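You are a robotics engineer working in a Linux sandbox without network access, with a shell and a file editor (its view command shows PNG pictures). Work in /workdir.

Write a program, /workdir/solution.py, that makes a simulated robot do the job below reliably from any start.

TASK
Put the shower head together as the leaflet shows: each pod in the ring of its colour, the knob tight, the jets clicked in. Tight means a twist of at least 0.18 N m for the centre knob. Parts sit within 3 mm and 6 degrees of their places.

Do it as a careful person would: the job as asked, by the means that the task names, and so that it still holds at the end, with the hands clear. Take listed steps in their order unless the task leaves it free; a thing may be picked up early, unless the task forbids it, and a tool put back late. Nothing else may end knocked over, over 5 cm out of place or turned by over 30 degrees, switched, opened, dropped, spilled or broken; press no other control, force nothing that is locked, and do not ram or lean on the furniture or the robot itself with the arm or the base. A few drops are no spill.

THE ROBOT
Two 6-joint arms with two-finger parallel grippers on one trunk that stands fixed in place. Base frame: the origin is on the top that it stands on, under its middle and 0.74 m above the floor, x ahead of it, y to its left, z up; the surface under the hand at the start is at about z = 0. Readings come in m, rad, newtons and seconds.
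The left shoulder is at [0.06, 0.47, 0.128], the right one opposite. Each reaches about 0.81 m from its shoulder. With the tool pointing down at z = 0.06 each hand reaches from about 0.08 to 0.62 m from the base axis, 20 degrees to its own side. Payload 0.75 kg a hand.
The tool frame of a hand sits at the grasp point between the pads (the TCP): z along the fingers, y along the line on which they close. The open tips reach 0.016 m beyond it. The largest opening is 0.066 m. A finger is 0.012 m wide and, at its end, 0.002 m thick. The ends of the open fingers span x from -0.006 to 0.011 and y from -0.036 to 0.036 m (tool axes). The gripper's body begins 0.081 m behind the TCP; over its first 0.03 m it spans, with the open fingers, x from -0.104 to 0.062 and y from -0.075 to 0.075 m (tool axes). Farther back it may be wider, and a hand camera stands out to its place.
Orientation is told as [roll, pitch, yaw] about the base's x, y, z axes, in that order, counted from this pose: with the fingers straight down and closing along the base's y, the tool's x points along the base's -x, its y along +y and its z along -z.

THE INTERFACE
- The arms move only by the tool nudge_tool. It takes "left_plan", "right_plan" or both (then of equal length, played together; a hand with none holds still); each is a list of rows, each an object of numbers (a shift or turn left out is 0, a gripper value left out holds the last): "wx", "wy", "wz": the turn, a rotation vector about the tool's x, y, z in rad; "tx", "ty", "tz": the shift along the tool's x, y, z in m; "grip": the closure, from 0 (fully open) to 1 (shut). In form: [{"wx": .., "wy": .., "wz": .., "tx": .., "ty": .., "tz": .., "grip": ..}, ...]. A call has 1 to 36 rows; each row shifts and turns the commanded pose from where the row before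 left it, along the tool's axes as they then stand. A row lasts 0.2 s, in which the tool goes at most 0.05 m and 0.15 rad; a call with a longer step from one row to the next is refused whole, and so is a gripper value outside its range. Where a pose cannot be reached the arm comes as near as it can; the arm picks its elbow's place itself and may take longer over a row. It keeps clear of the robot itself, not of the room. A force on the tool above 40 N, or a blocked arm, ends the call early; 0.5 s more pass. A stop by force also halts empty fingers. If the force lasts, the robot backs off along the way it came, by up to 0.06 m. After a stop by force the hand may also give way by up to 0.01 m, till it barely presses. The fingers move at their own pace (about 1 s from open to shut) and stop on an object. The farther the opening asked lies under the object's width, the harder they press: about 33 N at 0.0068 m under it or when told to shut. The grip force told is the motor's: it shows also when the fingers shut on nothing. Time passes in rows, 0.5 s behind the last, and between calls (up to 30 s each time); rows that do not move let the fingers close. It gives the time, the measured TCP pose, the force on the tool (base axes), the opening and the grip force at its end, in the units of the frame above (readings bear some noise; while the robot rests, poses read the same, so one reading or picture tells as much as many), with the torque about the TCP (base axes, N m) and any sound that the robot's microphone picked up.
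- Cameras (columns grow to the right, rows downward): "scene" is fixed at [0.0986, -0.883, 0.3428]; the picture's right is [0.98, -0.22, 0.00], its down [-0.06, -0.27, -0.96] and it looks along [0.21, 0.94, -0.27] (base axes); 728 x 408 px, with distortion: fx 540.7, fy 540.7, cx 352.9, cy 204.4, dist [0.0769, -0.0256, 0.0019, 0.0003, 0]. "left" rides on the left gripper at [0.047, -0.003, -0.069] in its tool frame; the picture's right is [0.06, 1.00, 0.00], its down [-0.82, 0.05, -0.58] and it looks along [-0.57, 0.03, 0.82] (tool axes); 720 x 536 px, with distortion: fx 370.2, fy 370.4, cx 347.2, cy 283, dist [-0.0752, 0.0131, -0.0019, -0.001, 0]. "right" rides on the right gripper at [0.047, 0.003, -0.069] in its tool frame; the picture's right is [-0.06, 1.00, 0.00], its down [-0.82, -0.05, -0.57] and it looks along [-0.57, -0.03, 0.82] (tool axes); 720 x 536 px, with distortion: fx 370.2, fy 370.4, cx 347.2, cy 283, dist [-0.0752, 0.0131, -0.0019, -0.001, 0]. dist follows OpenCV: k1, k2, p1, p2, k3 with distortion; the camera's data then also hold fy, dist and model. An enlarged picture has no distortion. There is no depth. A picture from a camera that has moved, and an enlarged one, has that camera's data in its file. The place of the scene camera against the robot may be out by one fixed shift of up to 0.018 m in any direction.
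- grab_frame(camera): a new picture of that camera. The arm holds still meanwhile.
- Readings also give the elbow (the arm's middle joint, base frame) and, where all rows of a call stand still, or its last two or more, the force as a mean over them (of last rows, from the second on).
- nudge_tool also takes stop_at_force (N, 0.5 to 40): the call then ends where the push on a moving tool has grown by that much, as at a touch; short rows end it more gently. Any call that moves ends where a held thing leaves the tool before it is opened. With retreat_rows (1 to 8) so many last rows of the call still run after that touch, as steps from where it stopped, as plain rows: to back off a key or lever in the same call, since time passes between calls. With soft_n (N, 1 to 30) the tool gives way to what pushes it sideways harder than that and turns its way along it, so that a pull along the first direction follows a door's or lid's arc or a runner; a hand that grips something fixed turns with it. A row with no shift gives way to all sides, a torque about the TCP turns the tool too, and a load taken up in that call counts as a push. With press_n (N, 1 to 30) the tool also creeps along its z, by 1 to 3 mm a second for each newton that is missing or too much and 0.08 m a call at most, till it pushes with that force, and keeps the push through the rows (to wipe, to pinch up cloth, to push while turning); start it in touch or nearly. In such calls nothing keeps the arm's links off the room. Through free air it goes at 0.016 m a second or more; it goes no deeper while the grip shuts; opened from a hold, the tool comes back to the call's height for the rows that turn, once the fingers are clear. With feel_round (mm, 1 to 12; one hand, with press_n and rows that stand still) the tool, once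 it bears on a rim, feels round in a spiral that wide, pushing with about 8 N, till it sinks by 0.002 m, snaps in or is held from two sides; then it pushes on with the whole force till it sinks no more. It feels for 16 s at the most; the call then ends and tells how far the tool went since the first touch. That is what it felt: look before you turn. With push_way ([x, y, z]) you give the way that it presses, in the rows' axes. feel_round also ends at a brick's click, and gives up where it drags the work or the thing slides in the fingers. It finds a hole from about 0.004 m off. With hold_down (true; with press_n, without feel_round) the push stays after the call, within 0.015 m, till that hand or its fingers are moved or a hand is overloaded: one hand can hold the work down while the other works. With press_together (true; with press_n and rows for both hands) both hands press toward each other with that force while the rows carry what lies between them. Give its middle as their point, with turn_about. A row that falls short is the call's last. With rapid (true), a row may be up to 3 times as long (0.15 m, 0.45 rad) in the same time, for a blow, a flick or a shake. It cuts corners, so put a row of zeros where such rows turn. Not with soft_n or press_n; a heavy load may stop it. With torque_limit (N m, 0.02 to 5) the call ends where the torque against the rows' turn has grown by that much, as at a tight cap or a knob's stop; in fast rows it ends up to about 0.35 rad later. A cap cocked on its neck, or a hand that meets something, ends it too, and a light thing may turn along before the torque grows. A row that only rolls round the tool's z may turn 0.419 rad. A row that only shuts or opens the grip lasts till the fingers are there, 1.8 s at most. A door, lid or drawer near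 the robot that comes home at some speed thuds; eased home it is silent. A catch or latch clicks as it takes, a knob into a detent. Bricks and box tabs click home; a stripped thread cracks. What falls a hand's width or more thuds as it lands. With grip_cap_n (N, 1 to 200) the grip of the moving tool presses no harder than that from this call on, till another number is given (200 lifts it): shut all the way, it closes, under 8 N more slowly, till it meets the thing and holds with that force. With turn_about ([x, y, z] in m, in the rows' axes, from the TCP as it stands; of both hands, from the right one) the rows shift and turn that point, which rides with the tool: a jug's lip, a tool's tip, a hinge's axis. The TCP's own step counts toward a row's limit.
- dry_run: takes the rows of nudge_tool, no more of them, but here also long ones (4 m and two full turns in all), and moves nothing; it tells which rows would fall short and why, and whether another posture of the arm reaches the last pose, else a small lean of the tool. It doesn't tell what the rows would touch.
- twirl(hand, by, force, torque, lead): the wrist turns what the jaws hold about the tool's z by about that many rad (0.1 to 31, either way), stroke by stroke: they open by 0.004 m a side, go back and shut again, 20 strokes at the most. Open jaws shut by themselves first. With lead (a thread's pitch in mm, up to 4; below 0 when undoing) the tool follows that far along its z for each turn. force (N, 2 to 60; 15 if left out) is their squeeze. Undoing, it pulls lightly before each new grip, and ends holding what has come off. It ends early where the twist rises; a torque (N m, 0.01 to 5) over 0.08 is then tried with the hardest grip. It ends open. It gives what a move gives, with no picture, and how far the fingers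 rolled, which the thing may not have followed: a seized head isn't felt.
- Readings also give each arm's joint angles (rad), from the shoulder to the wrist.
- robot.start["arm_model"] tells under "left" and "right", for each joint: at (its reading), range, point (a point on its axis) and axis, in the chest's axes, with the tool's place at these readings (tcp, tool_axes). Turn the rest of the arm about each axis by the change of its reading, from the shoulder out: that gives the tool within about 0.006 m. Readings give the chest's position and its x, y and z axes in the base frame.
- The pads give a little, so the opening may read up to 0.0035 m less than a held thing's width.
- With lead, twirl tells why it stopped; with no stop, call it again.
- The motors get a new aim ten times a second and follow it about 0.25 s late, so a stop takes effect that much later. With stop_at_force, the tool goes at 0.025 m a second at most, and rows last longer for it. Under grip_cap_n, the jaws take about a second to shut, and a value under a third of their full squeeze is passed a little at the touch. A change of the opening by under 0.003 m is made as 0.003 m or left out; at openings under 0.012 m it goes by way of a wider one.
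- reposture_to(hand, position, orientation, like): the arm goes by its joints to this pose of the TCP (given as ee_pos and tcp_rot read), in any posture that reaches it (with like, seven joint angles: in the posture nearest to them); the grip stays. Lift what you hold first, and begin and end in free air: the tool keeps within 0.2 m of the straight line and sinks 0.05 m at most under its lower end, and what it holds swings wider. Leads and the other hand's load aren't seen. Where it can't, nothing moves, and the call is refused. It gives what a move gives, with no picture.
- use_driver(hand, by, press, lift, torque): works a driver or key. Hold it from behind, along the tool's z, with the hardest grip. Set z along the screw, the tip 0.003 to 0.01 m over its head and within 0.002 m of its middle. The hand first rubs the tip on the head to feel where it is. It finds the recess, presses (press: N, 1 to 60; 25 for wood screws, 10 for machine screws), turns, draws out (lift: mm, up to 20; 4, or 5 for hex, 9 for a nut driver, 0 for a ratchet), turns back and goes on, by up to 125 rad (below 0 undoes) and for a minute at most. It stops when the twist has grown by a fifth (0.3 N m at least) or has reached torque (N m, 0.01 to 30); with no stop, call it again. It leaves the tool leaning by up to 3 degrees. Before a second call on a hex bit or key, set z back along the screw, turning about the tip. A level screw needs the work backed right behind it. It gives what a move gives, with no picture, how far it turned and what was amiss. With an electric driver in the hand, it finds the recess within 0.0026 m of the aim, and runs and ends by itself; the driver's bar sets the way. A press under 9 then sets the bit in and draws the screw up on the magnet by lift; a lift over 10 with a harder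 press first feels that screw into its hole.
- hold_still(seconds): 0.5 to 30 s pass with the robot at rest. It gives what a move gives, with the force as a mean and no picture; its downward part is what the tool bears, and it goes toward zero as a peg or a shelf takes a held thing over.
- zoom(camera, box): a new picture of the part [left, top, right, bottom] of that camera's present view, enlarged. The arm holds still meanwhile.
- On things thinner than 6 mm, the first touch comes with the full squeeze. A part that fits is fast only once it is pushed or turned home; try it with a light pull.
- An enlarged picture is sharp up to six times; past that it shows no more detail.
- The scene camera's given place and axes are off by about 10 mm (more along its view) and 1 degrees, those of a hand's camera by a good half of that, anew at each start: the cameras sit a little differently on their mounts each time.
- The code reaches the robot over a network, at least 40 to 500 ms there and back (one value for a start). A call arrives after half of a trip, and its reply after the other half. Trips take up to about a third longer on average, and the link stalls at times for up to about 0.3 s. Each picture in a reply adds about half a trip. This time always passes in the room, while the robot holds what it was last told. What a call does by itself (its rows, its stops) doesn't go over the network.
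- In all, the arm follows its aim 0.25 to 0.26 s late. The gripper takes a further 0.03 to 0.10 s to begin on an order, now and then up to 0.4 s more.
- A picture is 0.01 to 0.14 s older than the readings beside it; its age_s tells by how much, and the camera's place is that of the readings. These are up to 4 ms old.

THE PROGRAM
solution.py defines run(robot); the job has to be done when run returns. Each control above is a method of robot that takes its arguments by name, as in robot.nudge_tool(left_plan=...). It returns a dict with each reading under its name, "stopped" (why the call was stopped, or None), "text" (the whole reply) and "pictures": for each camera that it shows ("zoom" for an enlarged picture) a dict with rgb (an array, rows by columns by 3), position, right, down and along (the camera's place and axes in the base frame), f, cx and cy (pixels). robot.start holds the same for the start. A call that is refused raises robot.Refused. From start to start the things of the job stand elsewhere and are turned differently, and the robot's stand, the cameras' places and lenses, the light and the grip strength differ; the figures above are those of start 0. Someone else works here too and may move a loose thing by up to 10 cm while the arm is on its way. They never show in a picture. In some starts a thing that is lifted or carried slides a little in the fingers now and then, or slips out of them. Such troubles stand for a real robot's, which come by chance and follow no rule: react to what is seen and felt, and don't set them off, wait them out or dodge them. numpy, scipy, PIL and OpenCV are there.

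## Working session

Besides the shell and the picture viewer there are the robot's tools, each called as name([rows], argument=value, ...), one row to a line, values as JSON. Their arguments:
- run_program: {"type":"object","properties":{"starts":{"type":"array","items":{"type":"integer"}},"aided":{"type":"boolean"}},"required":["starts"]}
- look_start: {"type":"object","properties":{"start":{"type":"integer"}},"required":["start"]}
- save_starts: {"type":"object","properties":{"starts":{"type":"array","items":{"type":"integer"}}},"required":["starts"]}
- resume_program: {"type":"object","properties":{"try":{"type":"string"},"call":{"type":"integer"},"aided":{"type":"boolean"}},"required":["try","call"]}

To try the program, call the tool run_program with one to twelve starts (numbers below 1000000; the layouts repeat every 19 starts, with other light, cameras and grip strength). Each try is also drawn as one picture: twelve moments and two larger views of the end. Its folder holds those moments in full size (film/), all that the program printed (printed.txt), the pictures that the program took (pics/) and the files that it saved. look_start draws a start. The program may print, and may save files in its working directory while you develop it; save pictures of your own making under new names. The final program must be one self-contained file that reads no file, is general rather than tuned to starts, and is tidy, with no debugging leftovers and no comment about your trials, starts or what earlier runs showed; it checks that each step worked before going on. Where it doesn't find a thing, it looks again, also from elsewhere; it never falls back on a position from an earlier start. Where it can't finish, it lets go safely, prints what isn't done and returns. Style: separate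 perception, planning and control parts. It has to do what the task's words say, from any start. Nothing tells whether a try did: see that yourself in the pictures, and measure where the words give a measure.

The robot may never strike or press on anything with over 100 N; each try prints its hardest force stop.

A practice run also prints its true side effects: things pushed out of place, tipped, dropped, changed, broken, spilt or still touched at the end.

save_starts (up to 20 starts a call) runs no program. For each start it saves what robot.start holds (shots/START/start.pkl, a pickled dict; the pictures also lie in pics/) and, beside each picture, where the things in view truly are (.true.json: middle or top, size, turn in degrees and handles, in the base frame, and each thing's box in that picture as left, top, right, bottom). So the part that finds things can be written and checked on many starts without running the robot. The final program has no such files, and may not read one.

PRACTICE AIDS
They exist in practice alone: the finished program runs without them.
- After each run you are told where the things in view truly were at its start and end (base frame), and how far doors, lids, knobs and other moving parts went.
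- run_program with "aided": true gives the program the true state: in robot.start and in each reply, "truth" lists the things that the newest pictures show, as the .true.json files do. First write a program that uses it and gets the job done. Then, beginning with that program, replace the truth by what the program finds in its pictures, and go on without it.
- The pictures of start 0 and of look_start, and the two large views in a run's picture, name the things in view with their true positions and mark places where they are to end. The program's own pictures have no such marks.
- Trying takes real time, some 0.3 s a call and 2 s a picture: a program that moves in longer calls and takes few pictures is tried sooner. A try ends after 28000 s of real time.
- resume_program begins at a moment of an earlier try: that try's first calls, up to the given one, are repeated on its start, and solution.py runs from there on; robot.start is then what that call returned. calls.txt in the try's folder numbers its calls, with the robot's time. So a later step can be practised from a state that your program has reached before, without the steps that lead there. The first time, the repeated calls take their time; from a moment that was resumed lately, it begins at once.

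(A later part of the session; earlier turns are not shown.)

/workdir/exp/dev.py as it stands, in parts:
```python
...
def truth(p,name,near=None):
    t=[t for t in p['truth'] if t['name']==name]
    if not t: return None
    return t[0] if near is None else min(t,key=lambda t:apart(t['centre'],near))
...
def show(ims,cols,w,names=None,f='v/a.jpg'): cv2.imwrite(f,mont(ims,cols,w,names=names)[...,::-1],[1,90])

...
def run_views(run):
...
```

```bash
cd /workdir && cat > exp/u25.py <<'EOF'
exec(open('/workdir/exp/dev.py').read())
ims=[];names=[]
for run,ks in (('runs/022_start59',(143,150,156)),('runs/022_start73',(133,135,136))):
    g=run_views(run)
    for k in ks:
        v=g(k);t=truth(v.p,'shower head body');print(run,k,t)
        ims.append(v.rgb);names.append('%s p%d'%(run[-2:],k))
show(ims,3,560,names)
EOF
python exp/u25.py; python exp/lines.py 022 73 440 520 | cut -c1-200; ls runs/022_start73 runs/022_start73/film; cat src/b_shapes.py src/f_scene.py
```

```text
runs/022_start59 143 {'name': 'shower head body', 'centre': [0.354, -0.07, 0.044], 'size': [0.104, 0.227, 0.064], 'yaw': -90.0, 'tilt': 0, 'foot_top_z': [0.012, 0.076]}
runs/022_start59 150 {'name': 'shower head body', 'centre': [0.34, -0.071, 0.051], 'size': [0.104, 0.227, 0.064], 'yaw': -84.0, 'tilt': 16, 'foot_top_z': [-0.005, 0.106]}
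runs/022_start59 156 {'name': 'shower head body', 'centre': [0.354, -0.07, 0.044], 'size': [0.104, 0.227, 0.064], 'yaw': -91.0, 'tilt': 0, 'foot_top_z': [0.012, 0.076]}
runs/022_start73 133 {'name': 'shower head body', 'centre': [0.355, -0.07, 0.044], 'size': [0.104, 0.227, 0.064], 'yaw': -90.0, 'tilt': 0, 'foot_top_z': [0.012, 0.076]}
runs/022_start73 135 {'name': 'shower head body', 'centre': [0.361, -0.07, 0.048], 'size': [0.104, 0.227, 0.064], 'yaw': -93.0, 'tilt': 10, 'foot_top_z': [0.0, 0.096]}
runs/022_start73 136 {'name': 'shower head body', 'centre': [0.361, -0.07, 0.048], 'size': [0.104, 0.227, 0.064], 'yaw': -93.0, 'tilt': 10, 'foot_top_z': [0.0, 0.096]}
[440 p124] inspect right brown pod score 0.71 col 0.95 [403.06 -77.53 35.55] tilt 131.1 | truth off [1.06 1.47 4.55] tilt 131 bear -1.5
[440 p124] errand right to [ 379.82 -300. 27.38] tilt 89 merit -23.2 open 26 psi 130 slant 34 t=1746
[442 p125] hover 0.55 0.79 [0. 0. 0.] [-0.19 -0.05 0.02]
[444 p125] line_up [ 0.88 0.25 -0.05] yaw 0.16 elbow 1.55
[445 p125] line_up [ 1.05 0.25 -0.14] yaw 0.07 elbow 1.55
[446 p125] line_up [ 0.33 -0.66 -1.49] yaw -0.13 elbow 1.56
[452 p125] met high [ 1.98 1.12 16.43] [-5.9, -8.1, 19.8]
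[452 p125] SETBACK the fingers met something
[461 p128] inspect right brown pod score 0.73 col 0.99 [403.46 -76.42 35.55] tilt 130.2 | truth off [1.46 1.58 4.55] tilt 130 bear -1.9
[461 p128] errand right to [169.98 -75. 13.07] tilt 89 merit -15.3 open 36 psi 90 slant 40 t=1869
[463 p129] hover 0.64 0.86 [-0.2 0.2 0. ] [ 0.02 -0.03 -0.67]
[465 p129] line_up [-0.23 0.9 0.87] yaw -0.04 elbow 0.73
[471 p129] met 13.890925606088066 [1.3, 3.6, 16.9]
[471 p129] SETBACK the fingers met something
[480 p132] inspect right brown pod score 0.77 col 0.94 [402.79 -76.82 35.65] tilt 130.6 | truth off [1.79 1.18 4.65] tilt 130 bear -2.3
[480 p132] errand right to [ 379.82 -300. 27.38] tilt 89 merit -17.1 open 36 psi 130 slant 1 t=1990
[482 p133] hover 0.53 0.80 [0. 0.4 0. ] [ 0.01 -0.16 0.04]
[484 p133] line_up [1.65 0.31 1.76] yaw -0.06 elbow 0.86
[485 p133] line_up [ 0.64 0.49 -0.66] yaw -0.08 elbow 0.86
[492 p133] closed in [1.59 1.34 0.59] [2.2, 2.1, 1.1]
[493 p133] gap 30.0 22.0 32.0 [3.13 3.4 0.61]
[493 p133] SETBACK the fingers missed it
[502 p136] inspect right brown pod score 0.61 col 0.82 [410.39 -82.75 42.99] tilt 100.0 | truth off [1.39 1.25 4.99] tilt 99 bear -1.0
[502 p136] errand right to [ 379.82 -300. 27.38] tilt 89 merit -9.4 open 30 psi 90 slant 10 t=2112
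[504 p137] hover 0.41 0.75 [-0.2 -0.4 0. ] [-0.29 0.14 0.55]
[506 p137] line_up [ 0.81 1.27 -1.29] yaw -0.19 elbow 0.81
[507 p137] line_up [0.52 0.6 0.69] yaw -0.19 elbow 0.82
[513 p137] closed in [0.93 0.34 0.58] [1.1, 0.4, 1.8]
[514 p137] gap 15.0 16.0 32.8 [-0.09 0.66 0.4 ]
[517 p138] in hand 0.69 [ 3.91 0. 21.99] -> [ 3.75 -0.11 21.96] axis [ 0. 57.3 0. ] -> [ 0.37 57.27 1.79]
[519 p138] line_up [2.23 0.16 0.88] yaw 0.25 elbow 1.78
[520 p138] line_up [ 0.73 0.98 -0.71] yaw 0.36 elbow 1.79
runs/022_start73:
calls.txt
film
film.png
pics
printed.txt
solution.py
start.pkl
state1026.pkl
state1041.pkl
state1069.pkl
state1083.pkl
state1176.pkl
state234.pkl
state298.pkl
state339.pkl
state669.pkl
state754.pkl
state809.pkl
state841.pkl
state871.pkl
state935.pkl
state96.pkl
state983.pkl
state996.pkl
views.pkl

runs/022_start73/film:
00_0s.png
01_62s.png
02_138s.png
03_325s.png
04_513s.png
05_788s.png
06_1096s.png
07_1395s.png
08_1726s.png
09_2363s.png
10_2917s.png
11_3539s.png


# =============================================================================
# The parts' shapes (in millimetres; z is the axis, and points up when fitted)
# =============================================================================

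@dataclass
class Edges:
    """Points on a thing's edges, each with the direction of its edge."""

    points: np.ndarray
    tangents: np.ndarray

    def __add__(self, other):
        return Edges(np.vstack([self.points, other.points]), np.vstack([self.tangents, other.tangents]))

    def __getitem__(self, chosen):
        return Edges(self.points[chosen], self.tangents[chosen])

    def __len__(self):
        return len(self.points)

    def carried(self, frame):
        return Edges(carry(frame, self.points), self.tangents @ frame[:3, :3].T)


NO_EDGES = Edges(np.zeros((0, 3)), np.zeros((0, 3)))


def round_edges(radius, height, count, centres=((0, 0),)):
    """Level circles about each of the centres."""
    rim = circle(1.0, count, 0.5)
    points = (np.asarray(centres)[:, None] + radius * rim).reshape(-1, 2)
    tangents = np.tile(np.c_[-rim[:, 1], rim[:, 0], np.zeros(count)], (len(centres), 1))
    return Edges(np.c_[points, np.full(len(points), height)] * MM, tangents)


def straight_edges(corners, step=0.7):
    """The lines from each corner to the next."""
    edges = NO_EDGES
    for start, end in zip(np.array(corners[:-1], float), np.array(corners[1:], float)):
        count = max(int(np.linalg.norm(end - start) / step), 1)
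        points = start + np.outer((np.arange(count) + 0.5) / count, end - start)
        edges += Edges(points * MM, np.tile(unit(end - start), (count, 1)))
    return edges


def notch_edges(inner, outer, half_width, height):
    return straight_edges([(outer, -half_width, height), (inner, -half_width, height),
                           (inner, half_width, height), (outer, half_width, height)], 0.3)


class Shape:
    """A turned body, given by its profile of (radius, height), with marks on it.

    The marks repeat after `period` about the axis; the key, on the +x side, is there once.
    Where vanes stand out from the profile, `bulk` is a profile that takes them in.
    `grip` is the radius at which it is held, and the height from above and from below.
    """

    CELL = 0.1 * MM
    SURROUND = 30 * MM
    RAY_STEPS = np.geomspace(0.5 * MM, 0.11, 40)

    def __init__(self, profile, marks=NO_EDGES, period=0.0, key=NO_EDGES, unseen=(), bulk=None, grip=()):
        self.profile = np.array(profile, float) * MM
        self.radius, self.height = self.profile.max(axis=0)
        self.middle = UP * self.height / 2
        self.marks, self.period, self.key = marks, period, key
        self.step = self.radius / 12
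        self.rims = sum((round_edges(r, z, int(2 * np.pi * r * MM / self.step) + 8)
                         for r, z in profile if r > 0 and (r, z) not in unseen), NO_EDGES)
        self.walls = np.array([(r, z) for (r, low), (r_next, high) in zip(self.profile, self.profile[1:])
                               if r == r_next and high > low
                               for z in np.arange(low + self.step / 2, high, self.step)])
        section = np.zeros((round(self.height / self.CELL) + 3, round(self.radius / self.CELL) + 3), np.uint8)
        cv2.fillPoly(section, [np.round(self.profile / self.CELL + (0, 1)).astype(np.int32)], 1)
        self.section = cv2.erode(section, np.ones((3, 3), np.uint8)) > 0
        self.bulk, self.grip = np.array(bulk or profile, float) * MM, np.array(grip) * MM
        self.girth = self.bulk[:, 0].max()
        solid = np.zeros((int((self.height + 2 * self.SURROUND) / self.CELL), int((self.girth + self.SURROUND) / self.CELL)), np.uint8)
        cv2.fillPoly(solid, [np.round((self.bulk + (0, self.SURROUND)) / self.CELL).astype(np.int32)], 1)
        self.distances = np.float32(ndimage.distance_transform_edt(1 - solid) - ndimage.distance_transform_edt(solid)) * self.CELL

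    def distance(self, points):
        """From the surface, negative within; it is not told beyond SURROUND."""
        rows = np.clip((points[..., 2] + self.SURROUND) / self.CELL, 0, len(self.distances) - 1)
        columns = np.minimum(np.hypot(points[..., 0], points[..., 1]) / self.CELL, self.distances.shape[1] - 1)
        return self.distances[rows.astype(int), columns.astype(int)]

    def contains(self, points):
        rows = np.clip(np.round(points[..., 2] / self.CELL + 1), 0, len(self.section) - 1)
        columns = np.minimum(np.round(np.hypot(points[..., 0], points[..., 1]) / self.CELL), self.section.shape[1] - 1)
        return self.section[rows.astype(int), columns.astype(int)]

    def hides(self, points, eye):
        """Which points this body hides from the eye, all in its own frame."""
        rays = unit(eye - points)
        return self.contains(points[:, None] + rays[:, None] * self.RAY_STEPS[:, None]).any(axis=1)

    def outline(self, eye):
        """The rims, and the lines along which the eye grazes the walls."""
        edges = self.rims
        radii, heights = self.walls[self.walls[:, 0] < np.hypot(eye[0], eye[1])].T
        for side in (-1, 1):
            angles = heading(eye) + side * np.arccos(radii / np.hypot(eye[0], eye[1]))
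            edges += Edges(np.c_[radii * np.cos(angles), radii * np.sin(angles), heights], np.tile(UP, (len(radii), 1)))
        return edges


def spray_plate_marks():
    holes = circle(JET_CIRCLE / MM, 4, 0.5)
    dots = np.vstack([circle(radius, count, 0.5) for radius, count in ((19, 16), (27, 20), (36, 28), (46, 36))])
    clear = np.linalg.norm(dots[:, None] - np.vstack([holes, (49, 0)]), axis=2).min(axis=1) > 8.7
    return round_edges(1.0, 4.2, 6, dots[clear]) + round_edges(4.3, 4, 16, holes)


def rotor_marks():
    vane = straight_edges([(14, -1, 11), (23, -1, 11), (23, 1, 11), (14, 1, 11)], 1.5)
    return sum((vane.carried(pose(axes=turn(UP * k * np.pi / 6))) for k in range(12)), NO_EDGES)


def ring_marks():
    small, *large = RING_CENTRES / MM
    return (round_edges(7.3, 11, 24, [small]) + round_edges(9.8, 11.3, 24, [small])
            + round_edges(11.35, 11, 32, large) + round_edges(13.8, 11.4, 32, large))


def rib_edges():
    return straight_edges([(43.3, -2, 22), (43.3, -2, 43), (43.3, 2, 43), (43.3, 2, 22)], 1.0)


RING_CIRCLE = 29 * MM  #DBG
RING_CENTRES = -circle(29 * MM, 4)
JET_CIRCLE = 34 * MM

POD = Shape([(0, 0), (10, 0), (11, 1), (11, 15), (10, 16), (0, 16)],
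            round_edges(1.2, 16, 8, np.vstack([(0, 0), circle(4, 6), circle(7.6, 12)])), np.pi / 3, grip=(11, 13, 3.5))
LIMITER = Shape([(0, 0), (6, 0), (7, 1), (7, 15), (6, 16), (0, 16)], round_edges(1, 16, 8, circle(3.7, 6)), np.pi / 3,
                grip=(7, 13, 3.5))
JET = Shape([(0, 0), (3, 0), (4, 1), (4, 4), (6.5, 4), (6.5, 13.5), (5, 15), (0, 15)], round_edges(1.3, 15.2, 20),
            grip=(6.5, 11.5, 6))
KNOB = Shape([(0, 0), (14.5, 0), (14.5, 15), (12.5, 17), (0, 17)], grip=(14.5, 9, 7))
ROTOR = Shape([(11.4, 0), (14, 0), (14, 10.5), (13.5, 11), (11.4, 11), (10.3, 10), (10.3, 1)], rotor_marks(), np.pi / 6,
              unseen=[(14, 0), (14, 10.5)], bulk=[(10.3, 0), (23, 0), (23, 11), (10.3, 11)], grip=(23, 7.5, 3.5))
CHANNEL_PLATE = Shape([(6.3, 0), (47.1, 0), (47.1, 4), (10, 4), (10, 15.5), (9.5, 16), (6.4, 16), (5.25, 15), (5.25, 1.2)],
                      round_edges(2.6, 4.2, 20, circle(34, 12, 0.5)), np.pi / 6, notch_edges(42.3, 47, 2.7, 4),
                      grip=(10, 12, 12))
SPRAY_PLATE = Shape([(6.3, 0), (51.9, 0), (51.9, 4), (12, 4), (12, 13.5), (11.5, 14), (6.4, 14), (5.2, 13), (5.2, 1.1)],
                    spray_plate_marks(), np.pi / 2, notch_edges(42.5, 52, 2.7, 4), grip=(12, 11, 11))
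BOWL = Shape([(0, 0), (52, 0), (52, 38.5), (51.5, 39), (49, 39), (48, 38), (48, 22), (45, 22), (45, 6), (5, 6),
              (5, 51), (4, 52), (3, 52), (3, 63), (2, 64), (0, 64)],
             ring_marks(), 2 * np.pi, rib_edges(), unseen=[(52, 0), (51.5, 39), (4, 52), (3, 52)])
RINGS = [Shape([(inner, 0), (inner + 2.5, 0), (inner + 2.5, 6), (inner, 6)]) for inner in (7.3, 11.3, 11.3, 11.3)]


# =============================================================================
# Planning: the room that the hands have
# =============================================================================

class Box:
    """A block between two corners (mm), turned by `yaw` (degrees) about the bowl's axis."""

    def __init__(self, low, high, yaw=0):
        self.half = np.subtract(high, low) * MM / 2
        self.frame = pose(axes=turn(UP * yaw * DEG)) @ pose(np.add(high, low) * MM / 2)

    def beyond(self, points):
        return np.abs(carry(inverse(self.frame), points)) - self.half

    def distance(self, points):
        beyond = self.beyond(points)
        return np.linalg.norm(np.maximum(beyond, 0), axis=-1) + np.minimum(beyond.max(axis=-1), 0)

    def corners(self):
        return carry(self.frame, np.array(list(product((-1, 1), repeat=3))) * self.half)


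BOARD = Box((-190, -330, -12), (80, 330, 0))
RACK = Box((-153, -295, 0), (-127, -120, 6))
HANDLE_AND_CRADLE = [Box((-176, -14, 0), (-50, 14, 32)), Box((-137, -27, 0), (-113, 27, 18)),
                     *(Box((52, -10, 0), (68, 10, 18), yaw) for yaw in (-135, -60, 60, 135))]
BEYOND_THE_BOARD = Box((-400, 410, -50), (400, 900, 85))
ROBOT_COLUMNS = [((0.0, 0.0), 0.05), ((0.03, 0.47), 0.12), ((0.03, -0.47), 0.12)]


def prism_points(section, half_width, step=15 * MM):
    """Points round a prism along y, of a section given as (x, z) in mm."""
    rim = straight_edges([(x, 0, z) for x, z in section + section[:1]], step / MM).points
    rim = np.vstack([rim, [(x * MM, 0, z * MM) for x, z in section]])
    return np.vstack([rim + Y_AXIS * y for y in np.linspace(-half_width, half_width, int(2 * half_width / step) + 1)])


GRIPPER_BODY = np.vstack([
    prism_points([(33, -68), (50, -59), (61, -75), (66, -120), (45, -200), (-45, -200),
                  (-108, -140), (-108, -103), (-90, -79)], 30 * MM, 20 * MM),
    prism_points([(34, -77), (34, -115), (-34, -115), (-34, -77)], 79 * MM, 25 * MM)])


def hand_points(gap):
    """Points on the hand's surface in the tool frame, close together toward the fingertips."""
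    blends = np.array([((1 - u) * (1 - v), (1 - u) * v, u * (1 - v), u * v)
                       for u in np.linspace(0, 1, 5) for v in (0, 0.5, 1) if u in (0, 1) or v != 0.5])
    fingers = [blends @ (corners[:4] + (corners[4:] - corners[:4]) * share)
               for corners in finger_corners(gap) for share in np.linspace(0, 1, 18) ** 1.4]
    return np.vstack(fingers + [GRIPPER_BODY])


def surface_points(body):
    """Points on a body's rims, in the frame that its pose is given in."""
    rings = [np.c_[circle(radius, 20), np.full(20, height)] for radius, height in body.shape.bulk]
    return carry(body.frame, np.vstack(rings))


@dataclass
class Scene:
    """The board with all that is fixed on it, the bowl, and the parts.  All of them may be out by `doubt`.

    The board's frame is the one that the bowl had before it was touched.  `mishaps` are poses at which a grasp has failed.
    """

    board: np.ndarray
    bowl: Body
    parts: list = field(default_factory=list)
    doubt: float = 0.0
    mishaps: list = field(default_factory=list)

    @cached_property
    def solids(self):
        rings = [Body(ring, self.bowl.frame @ pose((*centre, 6 * MM))) for ring, centre in zip(RINGS, RING_CENTRES)]
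        return [self.bowl, *rings, *self.parts]

    def local(self, points):
        return carry(inverse(self.board), points)

    def having(self, *bodies):
        return replace(self, parts=self.parts + list(bodies))

    def without(self, body):
        return replace(self, parts=[part for part in self.parts if part is not body])

    def clearance(self, points):
        """How far points keep from everything solid; it is not told beyond Shape.SURROUND."""
        room = min(Shape.SURROUND, *((np.hypot(*(points[:, :2] - centre).T) - radius).min() for centre, radius in ROBOT_COLUMNS))
        points = points[points[:, 2] < 0.11 + self.doubt]
        if not len(points):
            return room
        local = self.local(points)
        gaps = [local[:, 2].min() + BOARD_TOP] + [box.distance(local).min() for box in (BOARD, RACK, *HANDLE_AND_CRADLE)]
        low, high = points.min(axis=0), points.max(axis=0)
        for body in self.solids:
            if np.linalg.norm(np.clip(body.middle, low, high) - body.middle) < 1.3 * body.shape.girth + Shape.SURROUND:
                gaps.append(body.shape.distance(carry(inverse(body.frame), points)).min())
        return min(room, min(gaps) - self.doubt)

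    def trespass(self, points):
        """How deep points go where the leaflet leans behind the board, or other things may lie beside it."""
        local = self.local(points)
        leaflet = (local[:, 0] - 0.095 - 0.26 * local[:, 2]).max()
        return max(0.0, max(leaflet, -BEYOND_THE_BOARD.distance(local).min()) + self.doubt)

    def mishaps_near(self, tool):
        return sum(np.linalg.norm(other[:3, 3] - tool[:3, 3]) < 4 * MM and np.abs(other[:3, 1:3].T @ tool[:3, 1:3]).trace() > 2 * np.cos(8 * DEG)
                   for other in self.mishaps)

    def floor(self, point):
        """The point on the board or the table under a point."""
        local = self.local(point) * (1, 1, 0)
        return carry(self.board, local - UP * BOARD_TOP * (BOARD.distance(local) > 0))

    def rise_from_bowl(self, body):
        """How far a body has to go straight up to be free of the bowl and its post."""
        if apart(body.middle, self.bowl.middle) > BOWL.girth:
            return 0.0
        top = BOWL.height if apart(body.middle, self.bowl.middle) < body.shape.girth + 8 * MM else 39 * MM
        return top + 8 * MM - self.local(surface_points(body))[:, 2].min()

    def let_fall(self, body):
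        """A body moved straight down till it meets something."""
        while self.clearance(surface_points(body)) > 0:
            body = Body(body.shape, shifted(body.frame, -UP * 2 * MM))
        return body

    def footing(self, body):
        """How nearly a body rests on something, neither afloat nor sunk in, from 0 to 1."""
        return 1 / (1 + ((self.clearance(surface_points(body)) - MM) / (5.5 * MM)) ** 4)

    def room_at(self, spot):
        """How wide a circle round a spot on the floor is level and free."""
        local = self.local(spot) * (1, 1, 0)
        gaps = [abs(BOARD.beyond(local)[:2].max())] + [box.distance(local) for box in (RACK, *HANDLE_AND_CRADLE)]
        gaps += [apart(body.middle, spot) - body.shape.girth for body in (self.bowl, *self.parts)]
        return min(gaps + [apart(centre, spot) - radius - 0.03 for centre, radius in ROBOT_COLUMNS])

    def in_plain_view(self, point, eye):
        return self.clearance(point + unit(eye - point) * np.arange(0.025, 0.1, 0.004)[:, None]) + self.doubt > 0

    def hidden_share(self, body, eye):
        """How much of a body the bowl and the parts hide from the eye."""
        points = surface_points(body)
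        return np.any([cover.hides(points, eye) for cover in (self.bowl, *self.parts)], axis=0).mean()

    def blot_out(self, view):
        """Take all that is here, with the handle and the cradle, out of what a view is searched for."""
        for box in HANDLE_AND_CRADLE:
            view.blot_out(carry(self.board, box.corners()))
        for body in (self.bowl, *self.parts):
            view.blot_out(surface_points(body))
```

View /workdir/v/a.jpg

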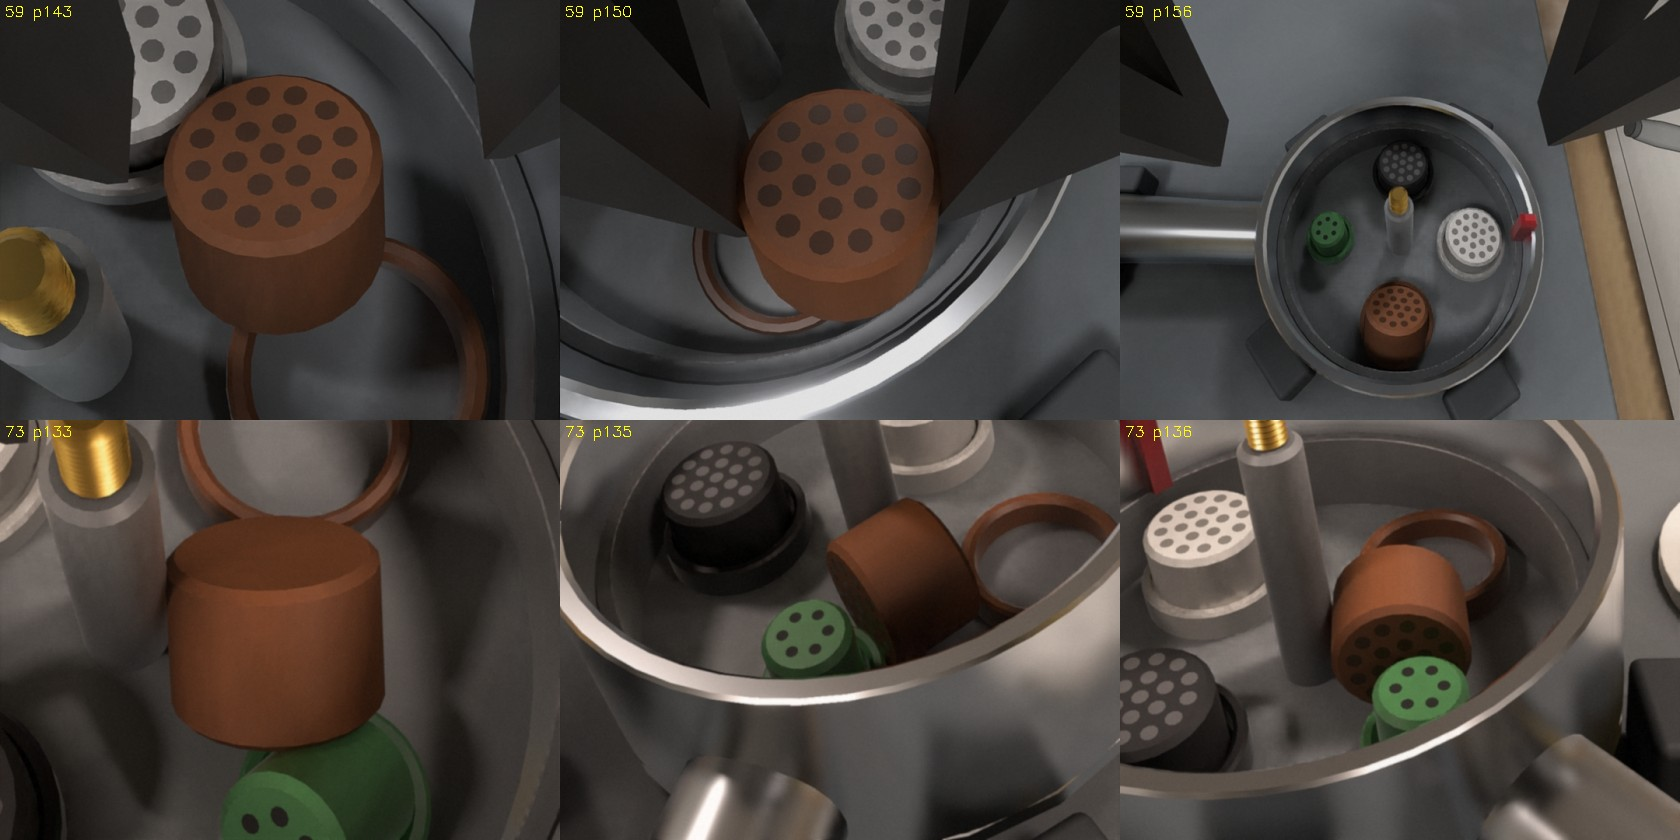

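```bash
cd /workdir && cat src/a_geometry.py src/c_sight.py
```

```text
"""Put the shower head together as its leaflet shows.

The file is laid out in layers: geometry, the parts' shapes, perception,
planning, control, and last the job itself.  Lengths are metres and angles
radians; a pose is a 4 x 4 matrix in the base frame.
"""
import copy
import re
from contextlib import suppress
from dataclasses import dataclass, field, replace
from functools import cached_property
from itertools import permutations, product

import cv2
import numpy as np
from scipy import ndimage
from scipy.optimize import least_squares
from scipy.spatial.transform import Rotation

# =============================================================================
# Geometry
# =============================================================================

MM = 0.001
DEG = np.pi / 180
X_AXIS, Y_AXIS, UP = np.eye(3)
FINGERS_DOWN = np.diag([-1.0, 1.0, -1.0])


class Setback(Exception):
    """A step did not work out; it may be tried again."""


def turn(vector):
    """The rotation matrix of a rotation vector."""
    return cv2.Rodrigues(np.asarray(vector, float))[0]


def turn_vector(axes):
    return Rotation.from_matrix(axes).as_rotvec()


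def pose(position=(0, 0, 0), axes=np.eye(3)):
    result = np.eye(4)
    result[:3, :3], result[:3, 3] = axes, position
    return result


def inverse(frame):
    return pose(-frame[:3, :3].T @ frame[:3, 3], frame[:3, :3].T)


def carry(frame, points):
    """Points given in a frame, expressed in that frame's parent."""
    return np.asarray(points) @ frame[:3, :3].T + frame[:3, 3]


def shifted(frame, shift):
    return pose(frame[:3, 3] + shift, frame[:3, :3])


def unit(vectors):
    return vectors / (np.linalg.norm(vectors, axis=-1, keepdims=True) + 1e-12)


def wrap(angle, period=2 * np.pi):
    return (angle + period / 2) % period - period / 2


def heading(vector):
    return np.arctan2(vector[1], vector[0])


def tilt(frame):
    """The angle between a frame's z axis and the vertical."""
    return np.arccos(np.clip(frame[2, 2], -1, 1))


def apart(a, b):
    """The level distance between two points."""
    return np.hypot(a[0] - b[0], a[1] - b[1])


def axes_along(axis):
    """The least rotation that takes z to the given direction."""
    normal = np.cross(UP, axis)
    about = unit(normal) if np.linalg.norm(normal) > 1e-9 else X_AXIS
    return turn(about * np.arctan2(np.linalg.norm(normal), axis[2]))


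def tool_axes(yaw, lean=0.0):
    """Fingers down, the camera looking toward `yaw`, the tips swung that way by `lean`."""
    return turn(UP * yaw) @ turn(Y_AXIS * -lean) @ FINGERS_DOWN


def circle(radius, count, phase=0.0):
    """Points evenly spaced on a circle about the origin, as rows of x, y."""
    angles = (np.arange(count) + phase) * 2 * np.pi / count
    return radius * np.c_[np.cos(angles), np.sin(angles)]


class Linkage:
    """One arm's kinematics.  Joints: waist, shoulder, elbow, twist, pitch, roll.

    Shoulder and elbow are counted between the lines that join the joints' axes.
    """

    LOW = np.array([-2.9, -1.5, 0.22, -1.35, 0.3, -2.9])
    HIGH = np.array([2.9, 1.38, 2.84, 1.35, 2.15, 2.9])

    def __init__(self, model, chest):
        points = np.array(model["point"])
        self.shoulder = points[1] + chest
        self.upper = np.linalg.norm(points[3] - points[1])
        self.fore = np.linalg.norm(points[5] - points[3])
        self.hand = np.linalg.norm(model["tcp"] - points[5])

    def forward(self, joints):
        waist = turn(UP * joints[0])
        upper = waist @ turn(Y_AXIS * joints[1])
        fore = upper @ turn(Y_AXIS * joints[2])
        tool = fore @ turn(UP * joints[3]) @ turn(Y_AXIS * joints[4]) @ turn(UP * joints[5])
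        reach = upper[:, 2] * self.upper + fore[:, 2] * self.fore + tool[:, 2] * self.hand
        return pose(self.shoulder + reach, tool)

    def joints(self, tool):
        """The joint angles of a tool pose; out of reach, the elbow comes out straight."""
        wrist = tool[:3, 3] - tool[:3, 2] * self.hand - self.shoulder
        cosine = (wrist @ wrist - self.upper**2 - self.fore**2) / (2 * self.upper * self.fore)
        elbow = np.arccos(np.clip(cosine, -1, 1))
        slope = np.arctan2(np.hypot(wrist[0], wrist[1]), wrist[2])
        shoulder = slope - np.arctan2(self.fore * np.sin(elbow), self.upper + self.fore * np.cos(elbow))
        waist = heading(wrist)
        rest = (turn(UP * waist) @ turn(Y_AXIS * (shoulder + elbow))).T @ tool[:3, :3]
        return np.array([waist, shoulder, elbow, heading(rest[:, 2]), np.arccos(np.clip(rest[2, 2], -1, 1)),
                         np.arctan2(rest[2, 1], -rest[2, 0])])

    def line(self, start, goal):
        """Joint angles along the straight line from one pose to another."""
        shift, swing = goal[:3, 3] - start[:3, 3], turn_vector(goal[:3, :3] @ start[:3, :3].T)
        return [self.joints(pose(start[:3, 3] + shift * share, turn(swing * share) @ start[:3, :3]))
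                for share in np.linspace(0, 1, int(np.linalg.norm(shift) / (7.9 * MM)) + 2)]

    def levers(self, joints, point):
        """How far a point of the tool sinks for each radian of each joint."""
        here, *moved = (carry(self.forward(joints + step), point)[2] for step in np.vstack([np.zeros(6), 1e-4 * np.eye(6)]))
        return (here - np.array(moved)) / 1e-4

    def allows(self, joints):
        return bool(np.all((joints > self.LOW) & (joints < self.HIGH)))

    def bearing(self, point):
        """The direction from the shoulder to a point."""
        return heading(np.asarray(point) - self.shoulder)




# =============================================================================
# Perception: pictures
# =============================================================================

class Calibration:
    """How an arm truly stands against its readings: joint offsets, then the camera's shift and turn."""

    SPREAD = np.r_[np.full(6, 2 * DEG), np.full(3, 6 * MM), np.full(3, 0.5 * DEG)]

    def __init__(self, linkage, mount):
        self.linkage, self.given_mount = linkage, mount
        self.errors = np.zeros(12)

    @property
    def offsets(self):
        return self.errors[:6]

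    @property
    def mount(self):
        return pose(self.given_mount[:3, 3] + self.errors[6:9], turn(self.errors[9:]) @ self.given_mount[:3, :3])

    def tool(self, joints):
        return self.linkage.forward(joints + self.offsets)

    def camera(self, joints):
        return self.tool(joints) @ self.mount


def given_camera(picture):
    axes = np.array([picture["right"], picture["down"], picture["along"]]).T
    return pose(picture["position"], Rotation.from_matrix(axes).as_matrix())


def finger_corners(gap):
    """The corners of each finger in the tool frame."""
    one = np.array([(x, gap / 2 + y, z) for z, xs, ys in ((0.016, (-0.0023, 0.0083), (0, 0.0015)),
                                                         (-0.06, (-0.025, 0.0265), (0.005, 0.030)))
                    for x in xs for y in ys])
    return one, one * (1, -1, 1)


class View:
    """An enlarged picture of a hand camera, with the arm's joint readings."""

    DIRECTIONS = 12
    FAINT = 0.012
    TONES = np.array([[0.3, 0.5, 0.2], [1.2, -1.2, 0.0], [0.5, 0.5, -1.0]], np.float32)

    def __init__(self, picture, calibration, gap):
        self.calibration, self.gap = calibration, gap
        self.joints = calibration.linkage.joints(given_camera(picture) @ inverse(calibration.given_mount))
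        self.focal, self.centre = picture["f"], np.array([picture["cx"], picture["cy"]])
        tones = cv2.transform(np.log(picture["rgb"].astype(np.float32) + 20), self.TONES)
        self.tones = cv2.GaussianBlur(tones, (0, 0), 1.0)
        self.layers = {}
        self.update()
        self.open = np.ones(tones.shape[:2], np.uint8)
        for corners in finger_corners(gap):
            self.blot_out(carry(self.tool, corners))
        self.open = cv2.erode(self.open, np.ones((3, 3), np.uint8), iterations=int(self.focal / 120), borderValue=1)
        self.open[[0, -1]] = self.open[:, [0, -1]] = 0

    def update(self):
        """Take up the calibration as it now stands."""
        self.tool = self.calibration.tool(self.joints)
        self.camera = self.tool @ self.calibration.mount

    @property
    def eye(self):
        return self.camera[:3, 3]

    def blot_out(self, points):
        """Leave out what lies within the outline of these points."""
        if ((points - self.eye) @ self.camera[:3, 2]).min() > 0:
            cv2.fillConvexPoly(self.open, cv2.convexHull(self.project(points).astype(np.int32)), 0)

    def cropped(self, point, radius):
        """The part of the picture round a point."""
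        reach = int(radius * self.scale(point))
        corner = np.clip(self.project(point).astype(int) - reach, 0, np.array(self.open.shape[::-1]) - 8)
        window = np.s_[corner[1]:corner[1] + 2 * reach, corner[0]:corner[0] + 2 * reach]
        part = copy.copy(self)
        vars(part).pop("edge_pixels", None)
        part.centre, part.layers = self.centre - corner, {}
        part.tones, part.open = self.tones[window].copy(), np.pad(self.open[window][1:-1, 1:-1], 1)
        return part

    def project(self, points):
        local = (points - self.eye) @ self.camera[:3, :3]
        return self.focal * local[..., :2] / np.maximum(local[..., 2:], MM) + self.centre

    def rays(self, pixels):
        flat = (pixels - self.centre) / self.focal
        return unit(np.concatenate([flat, np.ones_like(flat[..., :1])], axis=-1) @ self.camera[:3, :3].T)

    def on_level(self, pixels, height):
        rays = self.rays(pixels)
        return self.eye + rays * (height - self.eye[2]) / np.minimum(rays[..., 2:], -1e-3)

    def scale(self, point):
        """Pixels to the metre at a point."""
        return self.focal / max((point - self.eye) @ self.camera[:3, 2], MM)

    def at(self, image, pixels):
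        columns, rows = np.clip(np.round(pixels), 0, np.array(image.shape[1::-1]) - 1).astype(int).T
        return image[rows.T, columns.T]

    def shows(self, points):
        return self.at(self.open, self.project(points)) > 0

    def trace(self, edges):
        """Where edges fall in the picture, and their normals there."""
        pixels = self.project(edges.points)
        along = unit(self.project(edges.points + edges.tangents * 0.1 * MM) - pixels)
        return pixels, along[:, ::-1] * (1, -1)

    def clearness(self, slope):
        """How surely a slope of tone is an edge, from 0 to 1."""
        return slope**2 / (slope**2 + self.FAINT**2)

    def direction(self, normals):
        return np.round(np.arctan2(normals[:, 1], normals[:, 0]) / np.pi * self.DIRECTIONS).astype(int) % self.DIRECTIONS

    @cached_property
    def edge_pixels(self):
        """The pixels on edges, as rows, columns, directions across the edge, and clearness."""
        across, down = (cv2.Sobel(self.tones, cv2.CV_32F, *order, scale=1 / 8) for order in ((1, 0), (0, 1)))
        a, b = (across**2 - down**2).sum(axis=2), 2 * (across * down).sum(axis=2)
        slope, angle = np.hypot(a, b) ** 0.5, np.arctan2(b, a) / 2
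        rows, columns = np.indices(slope.shape, np.float32)
        sides = [cv2.remap(slope, columns + k * np.cos(angle), rows + k * np.sin(angle), cv2.INTER_LINEAR) for k in (-1, 1)]
        rows, columns = np.nonzero((slope >= np.maximum(*sides)) & (slope > self.FAINT / 2) & (self.open > 0))
        return rows, columns, angle[rows, columns], self.clearness(slope[rows, columns])

    def edges_on_level(self, height):
        """The picture's edges as if they lay at this height: places, the step along each, and clearness."""
        rows, columns, angles, strength = self.edge_pixels
        pixels = np.c_[columns, rows].astype(float)
        places = self.on_level(pixels, height)[:, :2]
        return places, self.on_level(pixels + np.c_[-np.sin(angles), np.cos(angles)], height)[:, :2] - places, strength

    def edge_layers(self, cell):
        """For each direction, a map of the picture's edges in cells of so many pixels."""
        if cell not in self.layers:
            rows, columns, angles, strength = self.edge_pixels
            layers = np.zeros((self.DIRECTIONS, *(np.array(self.open.shape) // cell + 1)), np.float32)
            for k, layer in enumerate(layers):
                aligned = np.exp(-(wrap(angles - k * np.pi / self.DIRECTIONS, np.pi) / (16 * DEG)) ** 2)
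                np.maximum.at(layer, (rows // cell, columns // cell), strength * aligned)
                layer[:] = np.minimum(2 * cv2.GaussianBlur(layer, (0, 0), 0.8), 1)
                layer -= cv2.blur(layer, (11, 11)) / 2
            self.layers[cell] = layers
        return self.layers[cell]

    def votes(self, edges, cell, reach):
        """How well the edges match when shifted by up to `reach` cells each way."""
        layers = self.edge_layers(cell)
        pixels, normals = self.trace(edges)
        total = np.zeros((2 * reach + 1, 2 * reach + 1), np.float32)
        for k, (column, row) in zip(self.direction(normals), ((pixels + 0.5) // cell - reach).astype(int)):
            window = layers[k, max(row, 0):max(row + len(total), 0), max(column, 0):max(column + len(total), 0)]
            top, left = max(-row, 0), max(-column, 0)
            total[top:top + window.shape[0], left:left + window.shape[1]] += window
        return total

    def nearest_edges(self, pixels, normals, spread):
        """For each pixel, the way along its normal to the likeliest edge, and that edge's worth."""
        reach = int(2.5 * spread) + 3
        steps = np.arange(-reach, reach + 1)
        line = pixels[:, None] + normals[:, None] * steps[:, None]
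        aside = 1.2 * normals[:, None, ::-1] * (1, -1)
        left, middle, right = (cv2.remap(self.tones, (line + k * aside).astype(np.float32), None, cv2.INTER_LINEAR,
                                         borderMode=cv2.BORDER_REPLICATE) for k in (-1, 0, 1))
        profile = (left + middle + right) / 3
        slope = np.linalg.norm(profile[:, 2:] - profile[:, :-2], axis=2) / 2
        crosswise = np.linalg.norm(left - right, axis=2)[:, 2:-2] / 2.4
        before, peak, after = slope[:, :-2], slope[:, 1:-1], slope[:, 2:]
        ways = steps[2:-2] + np.clip((after - before) / (2 * (2 * peak - before - after) + 1e-9), -0.5, 0.5)
        worth = (peak >= np.maximum(before, after)) * self.clearness(np.maximum(peak - 1.5 * crosswise, 0))
        worth *= np.exp(-(ways / spread) ** 2 / 2)
        best = np.arange(len(pixels)), worth.argmax(axis=1)
        return ways[best], worth[best]


# =============================================================================
# Perception: fitting a shape to pictures
# =============================================================================

OUTLINE, MARKS, KEY = ("outline",), ("marks",), ("key",)
ALL_EDGES = OUTLINE + MARKS + KEY


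@dataclass
class Body:
    """A shape at a pose."""

    shape: Shape
    frame: np.ndarray
    score: float = 0.0

    @property
    def middle(self):
        return carry(self.frame, self.shape.middle)

    @property
    def axis(self):
        return self.frame[:3, 2]

    def moved(self, change):
        """Shifted by change[:3] and turned about its middle by change[3:]."""
        axes = turn(change[3:]) @ self.frame[:3, :3]
        return body_at(self.shape, self.middle + change[:3], axes)

    def hides(self, points, eye):
        back = inverse(self.frame)
        return self.shape.hides(carry(back, points), carry(back, eye))

    def spun(self, angle):
        return Body(self.shape, self.frame @ pose(axes=turn(UP * angle)))

    def edges(self, view, kinds, covers=()):
        """The edges of these kinds, in the shape's frame, that the view should show."""
        eye = carry(inverse(self.frame), view.eye)
        edges = sum((self.shape.outline(eye) if kind == "outline" else getattr(self.shape, kind) for kind in kinds), NO_EDGES)
        points = carry(self.frame, edges.points)
        seen = view.shows(points) & ~self.shape.hides(edges.points, eye)
        for cover in covers:
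            seen &= ~cover.hides(points, view.eye)
        return edges[seen]


def body_at(shape, middle, axes=np.eye(3)):
    return Body(shape, pose(middle - axes @ shape.middle, axes))


@dataclass
class Matches:
    """Points of a shape, each paired with an edge line in one view."""

    view: View
    points: np.ndarray
    pixels: np.ndarray
    normals: np.ndarray
    worth: np.ndarray

    def misses(self, frame):
        """The weighted distances from the lines, in metres at the body."""
        gaps = ((self.view.project(carry(frame, self.points)) - self.pixels) * self.normals).sum(axis=1)
        return gaps * np.sqrt(self.worth) / self.view.scale(frame[:3, 3])


def match(body, view, spread, kinds=ALL_EDGES, covers=()):
    edges = body.edges(view, kinds, covers)
    pixels, normals = view.trace(edges.carried(body.frame))
    ways, worth = np.zeros((2, len(edges)))
    if len(edges):
        ways, worth = view.nearest_edges(pixels, normals, max(spread * view.scale(body.middle), 0.8))
    return Matches(view, edges.points, pixels + ways[:, None] * normals, normals, worth)


def edge_worth(body, views, kinds=ALL_EDGES, covers=()):
    """How well the views bear out each of a body's edge points, from 0 to 1."""
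    return np.concatenate([match(body, view, 0.3 * MM, kinds, covers).worth for view in views])


def agreement(body, views, kinds=ALL_EDGES, covers=()):
    worth = edge_worth(body, views, kinds, covers)
    return worth.sum() / (len(worth) + 10)


def refine(body, views, spreads, kinds=ALL_EDGES, covers=(), tilting=True):
    """Draw a body onto the edges near it, looking as far as `spreads` says (mm) in each round."""
    units = np.r_[np.ones(3), np.full(3, 1 / body.shape.radius)]
    free = np.array([True, True, True, tilting, tilting, True])
    for spread in spreads:
        matches = [match(body, view, spread * MM, kinds, covers) for view in views]

        def misses(change):
            frame = body.moved(change * units).frame
            return np.concatenate([found.misses(frame) for found in matches])

        now = misses(np.zeros(6))
        slopes = np.array([(misses(step * 1e-5) - now) / 1e-5 for step in np.eye(6)[free]])
        change = np.zeros(6)
        change[free] = -np.linalg.solve(slopes @ slopes.T + 0.02 * np.eye(free.sum()), slopes @ now)
        moved = body.moved(np.clip(change, -5 * spread * MM, 5 * spread * MM) * units)
        if kinds == OUTLINE:
            moved = body_at(body.shape, moved.middle, turn(np.cross(body.axis, moved.axis)) @ body.frame[:3, :3])
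        body = moved
    return body


def best_shifts(bodies, views, shifts, cell, kinds=OUTLINE, covers=()):
    """Each body (they share one middle) moved by the shift that matches best; the best of them first."""
    middle = bodies[0].middle
    sizes = [max(int(round(cell * view.scale(middle))), 1) for view in views]
    moves = [np.round((view.project(middle + shifts) - view.project(middle)) / size).astype(int)
             for view, size in zip(views, sizes)]
    results = []
    for body in bodies:
        total, count = np.zeros(len(shifts)), 10
        for view, size, cells in zip(views, sizes, moves):
            edges = body.edges(view, kinds, covers).carried(body.frame)
            reach = min(np.abs(cells).max(), 150)
            total += view.at(view.votes(edges, size, reach), cells + reach)
            count += len(edges)
        results.append(Body(body.shape, shifted(body.frame, shifts[total.argmax()]), total.max() / count))
    return sorted(results, key=lambda body: -body.score)


def spun_to_marks(body, views, covers=()):
    """The body turned about its axis to where its marks match best."""
    shape = body.shape
    if not shape.period:
        return body
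    cell = shape.step / 6
    spins = np.arange(-shape.period / 2, shape.period / 2, cell / np.hypot(*shape.marks.points[:, :2].T).max())
    total = np.zeros(len(spins))
    for view in views:
        size = max(int(round(cell * view.scale(body.middle))), 1)
        layers = view.edge_layers(size)
        for k, spin in enumerate(spins):
            pixels, normals = view.trace(shape.marks.carried(body.spun(spin).frame))
            columns, rows = np.clip((pixels + 0.5) // size, 0, np.array(layers.shape[:0:-1]) - 1).astype(int).T
            total[k] += layers[view.direction(normals), rows, columns].sum()
    return body.spun(spins[total.argmax()])


def spun_to_key(body, views):
    """Of the turns that keep the marks in place, the one where the key shows."""
    if not len(body.shape.key):
        return body
    choices = [body.spun(spin) for spin in np.arange(0, 2 * np.pi - 0.01, body.shape.period)]
    return max(choices, key=lambda choice: edge_worth(choice, views, KEY).sum())


def finish_fit(body, views, covers=(), tilting=True, key_known=False):
    """From a rough pose to a fine one: the outline first, then the marks and the key."""
    coarse = max(body.shape.radius / MM / 17, 1.0)
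    body = refine(body, views, coarse * np.array([1, 0.7, 0.7, 0.5, 0.3, 0.3]), OUTLINE, covers, tilting)
    body = refine(spun_to_marks(body, views), views, (0.6, 0.5, 0.3, 0.3), OUTLINE + MARKS, covers, tilting)
    body = refine(body if key_known else spun_to_key(body, views), views, (0.2, 0.2), ALL_EDGES, covers, tilting)
    body.score = agreement(body, views, ALL_EDGES, covers)
    return body


def shift_grid(reach, step, heights=(0.0,)):
    level = np.arange(-round(reach / step), round(reach / step) + 1) * step
    return np.stack(np.meshgrid(level, level, heights), axis=-1).reshape(-1, 3)


def attitudes(tilts):
    """Axes spread evenly round the vertical at each of these tilts (degrees)."""
    return [axes_along(np.r_[way, np.cos(slant * DEG)]) for slant in tilts
            for way in circle(np.sin(slant * DEG), max(int(14 * np.sin(slant * DEG) + 2), 1) if slant % 180 else 1)]


def fit_anyhow(shape, views, near, reach, tilts, covers=()):
    """The best fit of a shape within reach of a point, lying at any of these tilts."""
    cell = max(shape.radius / 20, 0.6 * MM)
    shifts = shift_grid(reach, cell, np.arange(-0.012, 0.0121, cell))
    guesses = best_shifts([body_at(shape, near, axes) for axes in attitudes(tilts)], views, shifts, cell, covers=covers)
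    fits = [finish_fit(guess, views, covers) for guess in guesses[:4]]
    best = max(fits, key=lambda body: evidence(body, views, covers))
    return right_way_round(best, views, covers) if 180 in tilts else best


def right_way_round(body, views, covers=()):
    flipped = finish_fit(body.moved(np.r_[0, 0, 0, body.frame[:3, 0] * np.pi]), views, covers)
    return max(body, flipped, key=lambda choice: evidence(choice, views, covers))


def fit_nearby(guess, views, shifts, covers=()):
    """The best fit from a guess that is about right, as it is or but for one of these shifts."""
    moved = best_shifts([guess], views, shifts, 0.3 * MM, ALL_EDGES if len(guess.shape.key) else OUTLINE, covers)[0]
    fits = [finish_fit(moved, views, covers, key_known=True),
            refine(finish_fit(guess, views, covers, tilting=False, key_known=True), views, (0.3, 0.3, 0.2), ALL_EDGES, covers)]
    best = max(fits, key=lambda body: evidence(body, views, covers))
    return Body(best.shape, best.frame, agreement(best, views, ALL_EDGES, covers))


def evidence(body, views, covers=()):
    """Edges that are there speak for a pose, and those that are missing against it."""
    return (edge_worth(body, views, ALL_EDGES, covers) - 0.3).sum()
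```

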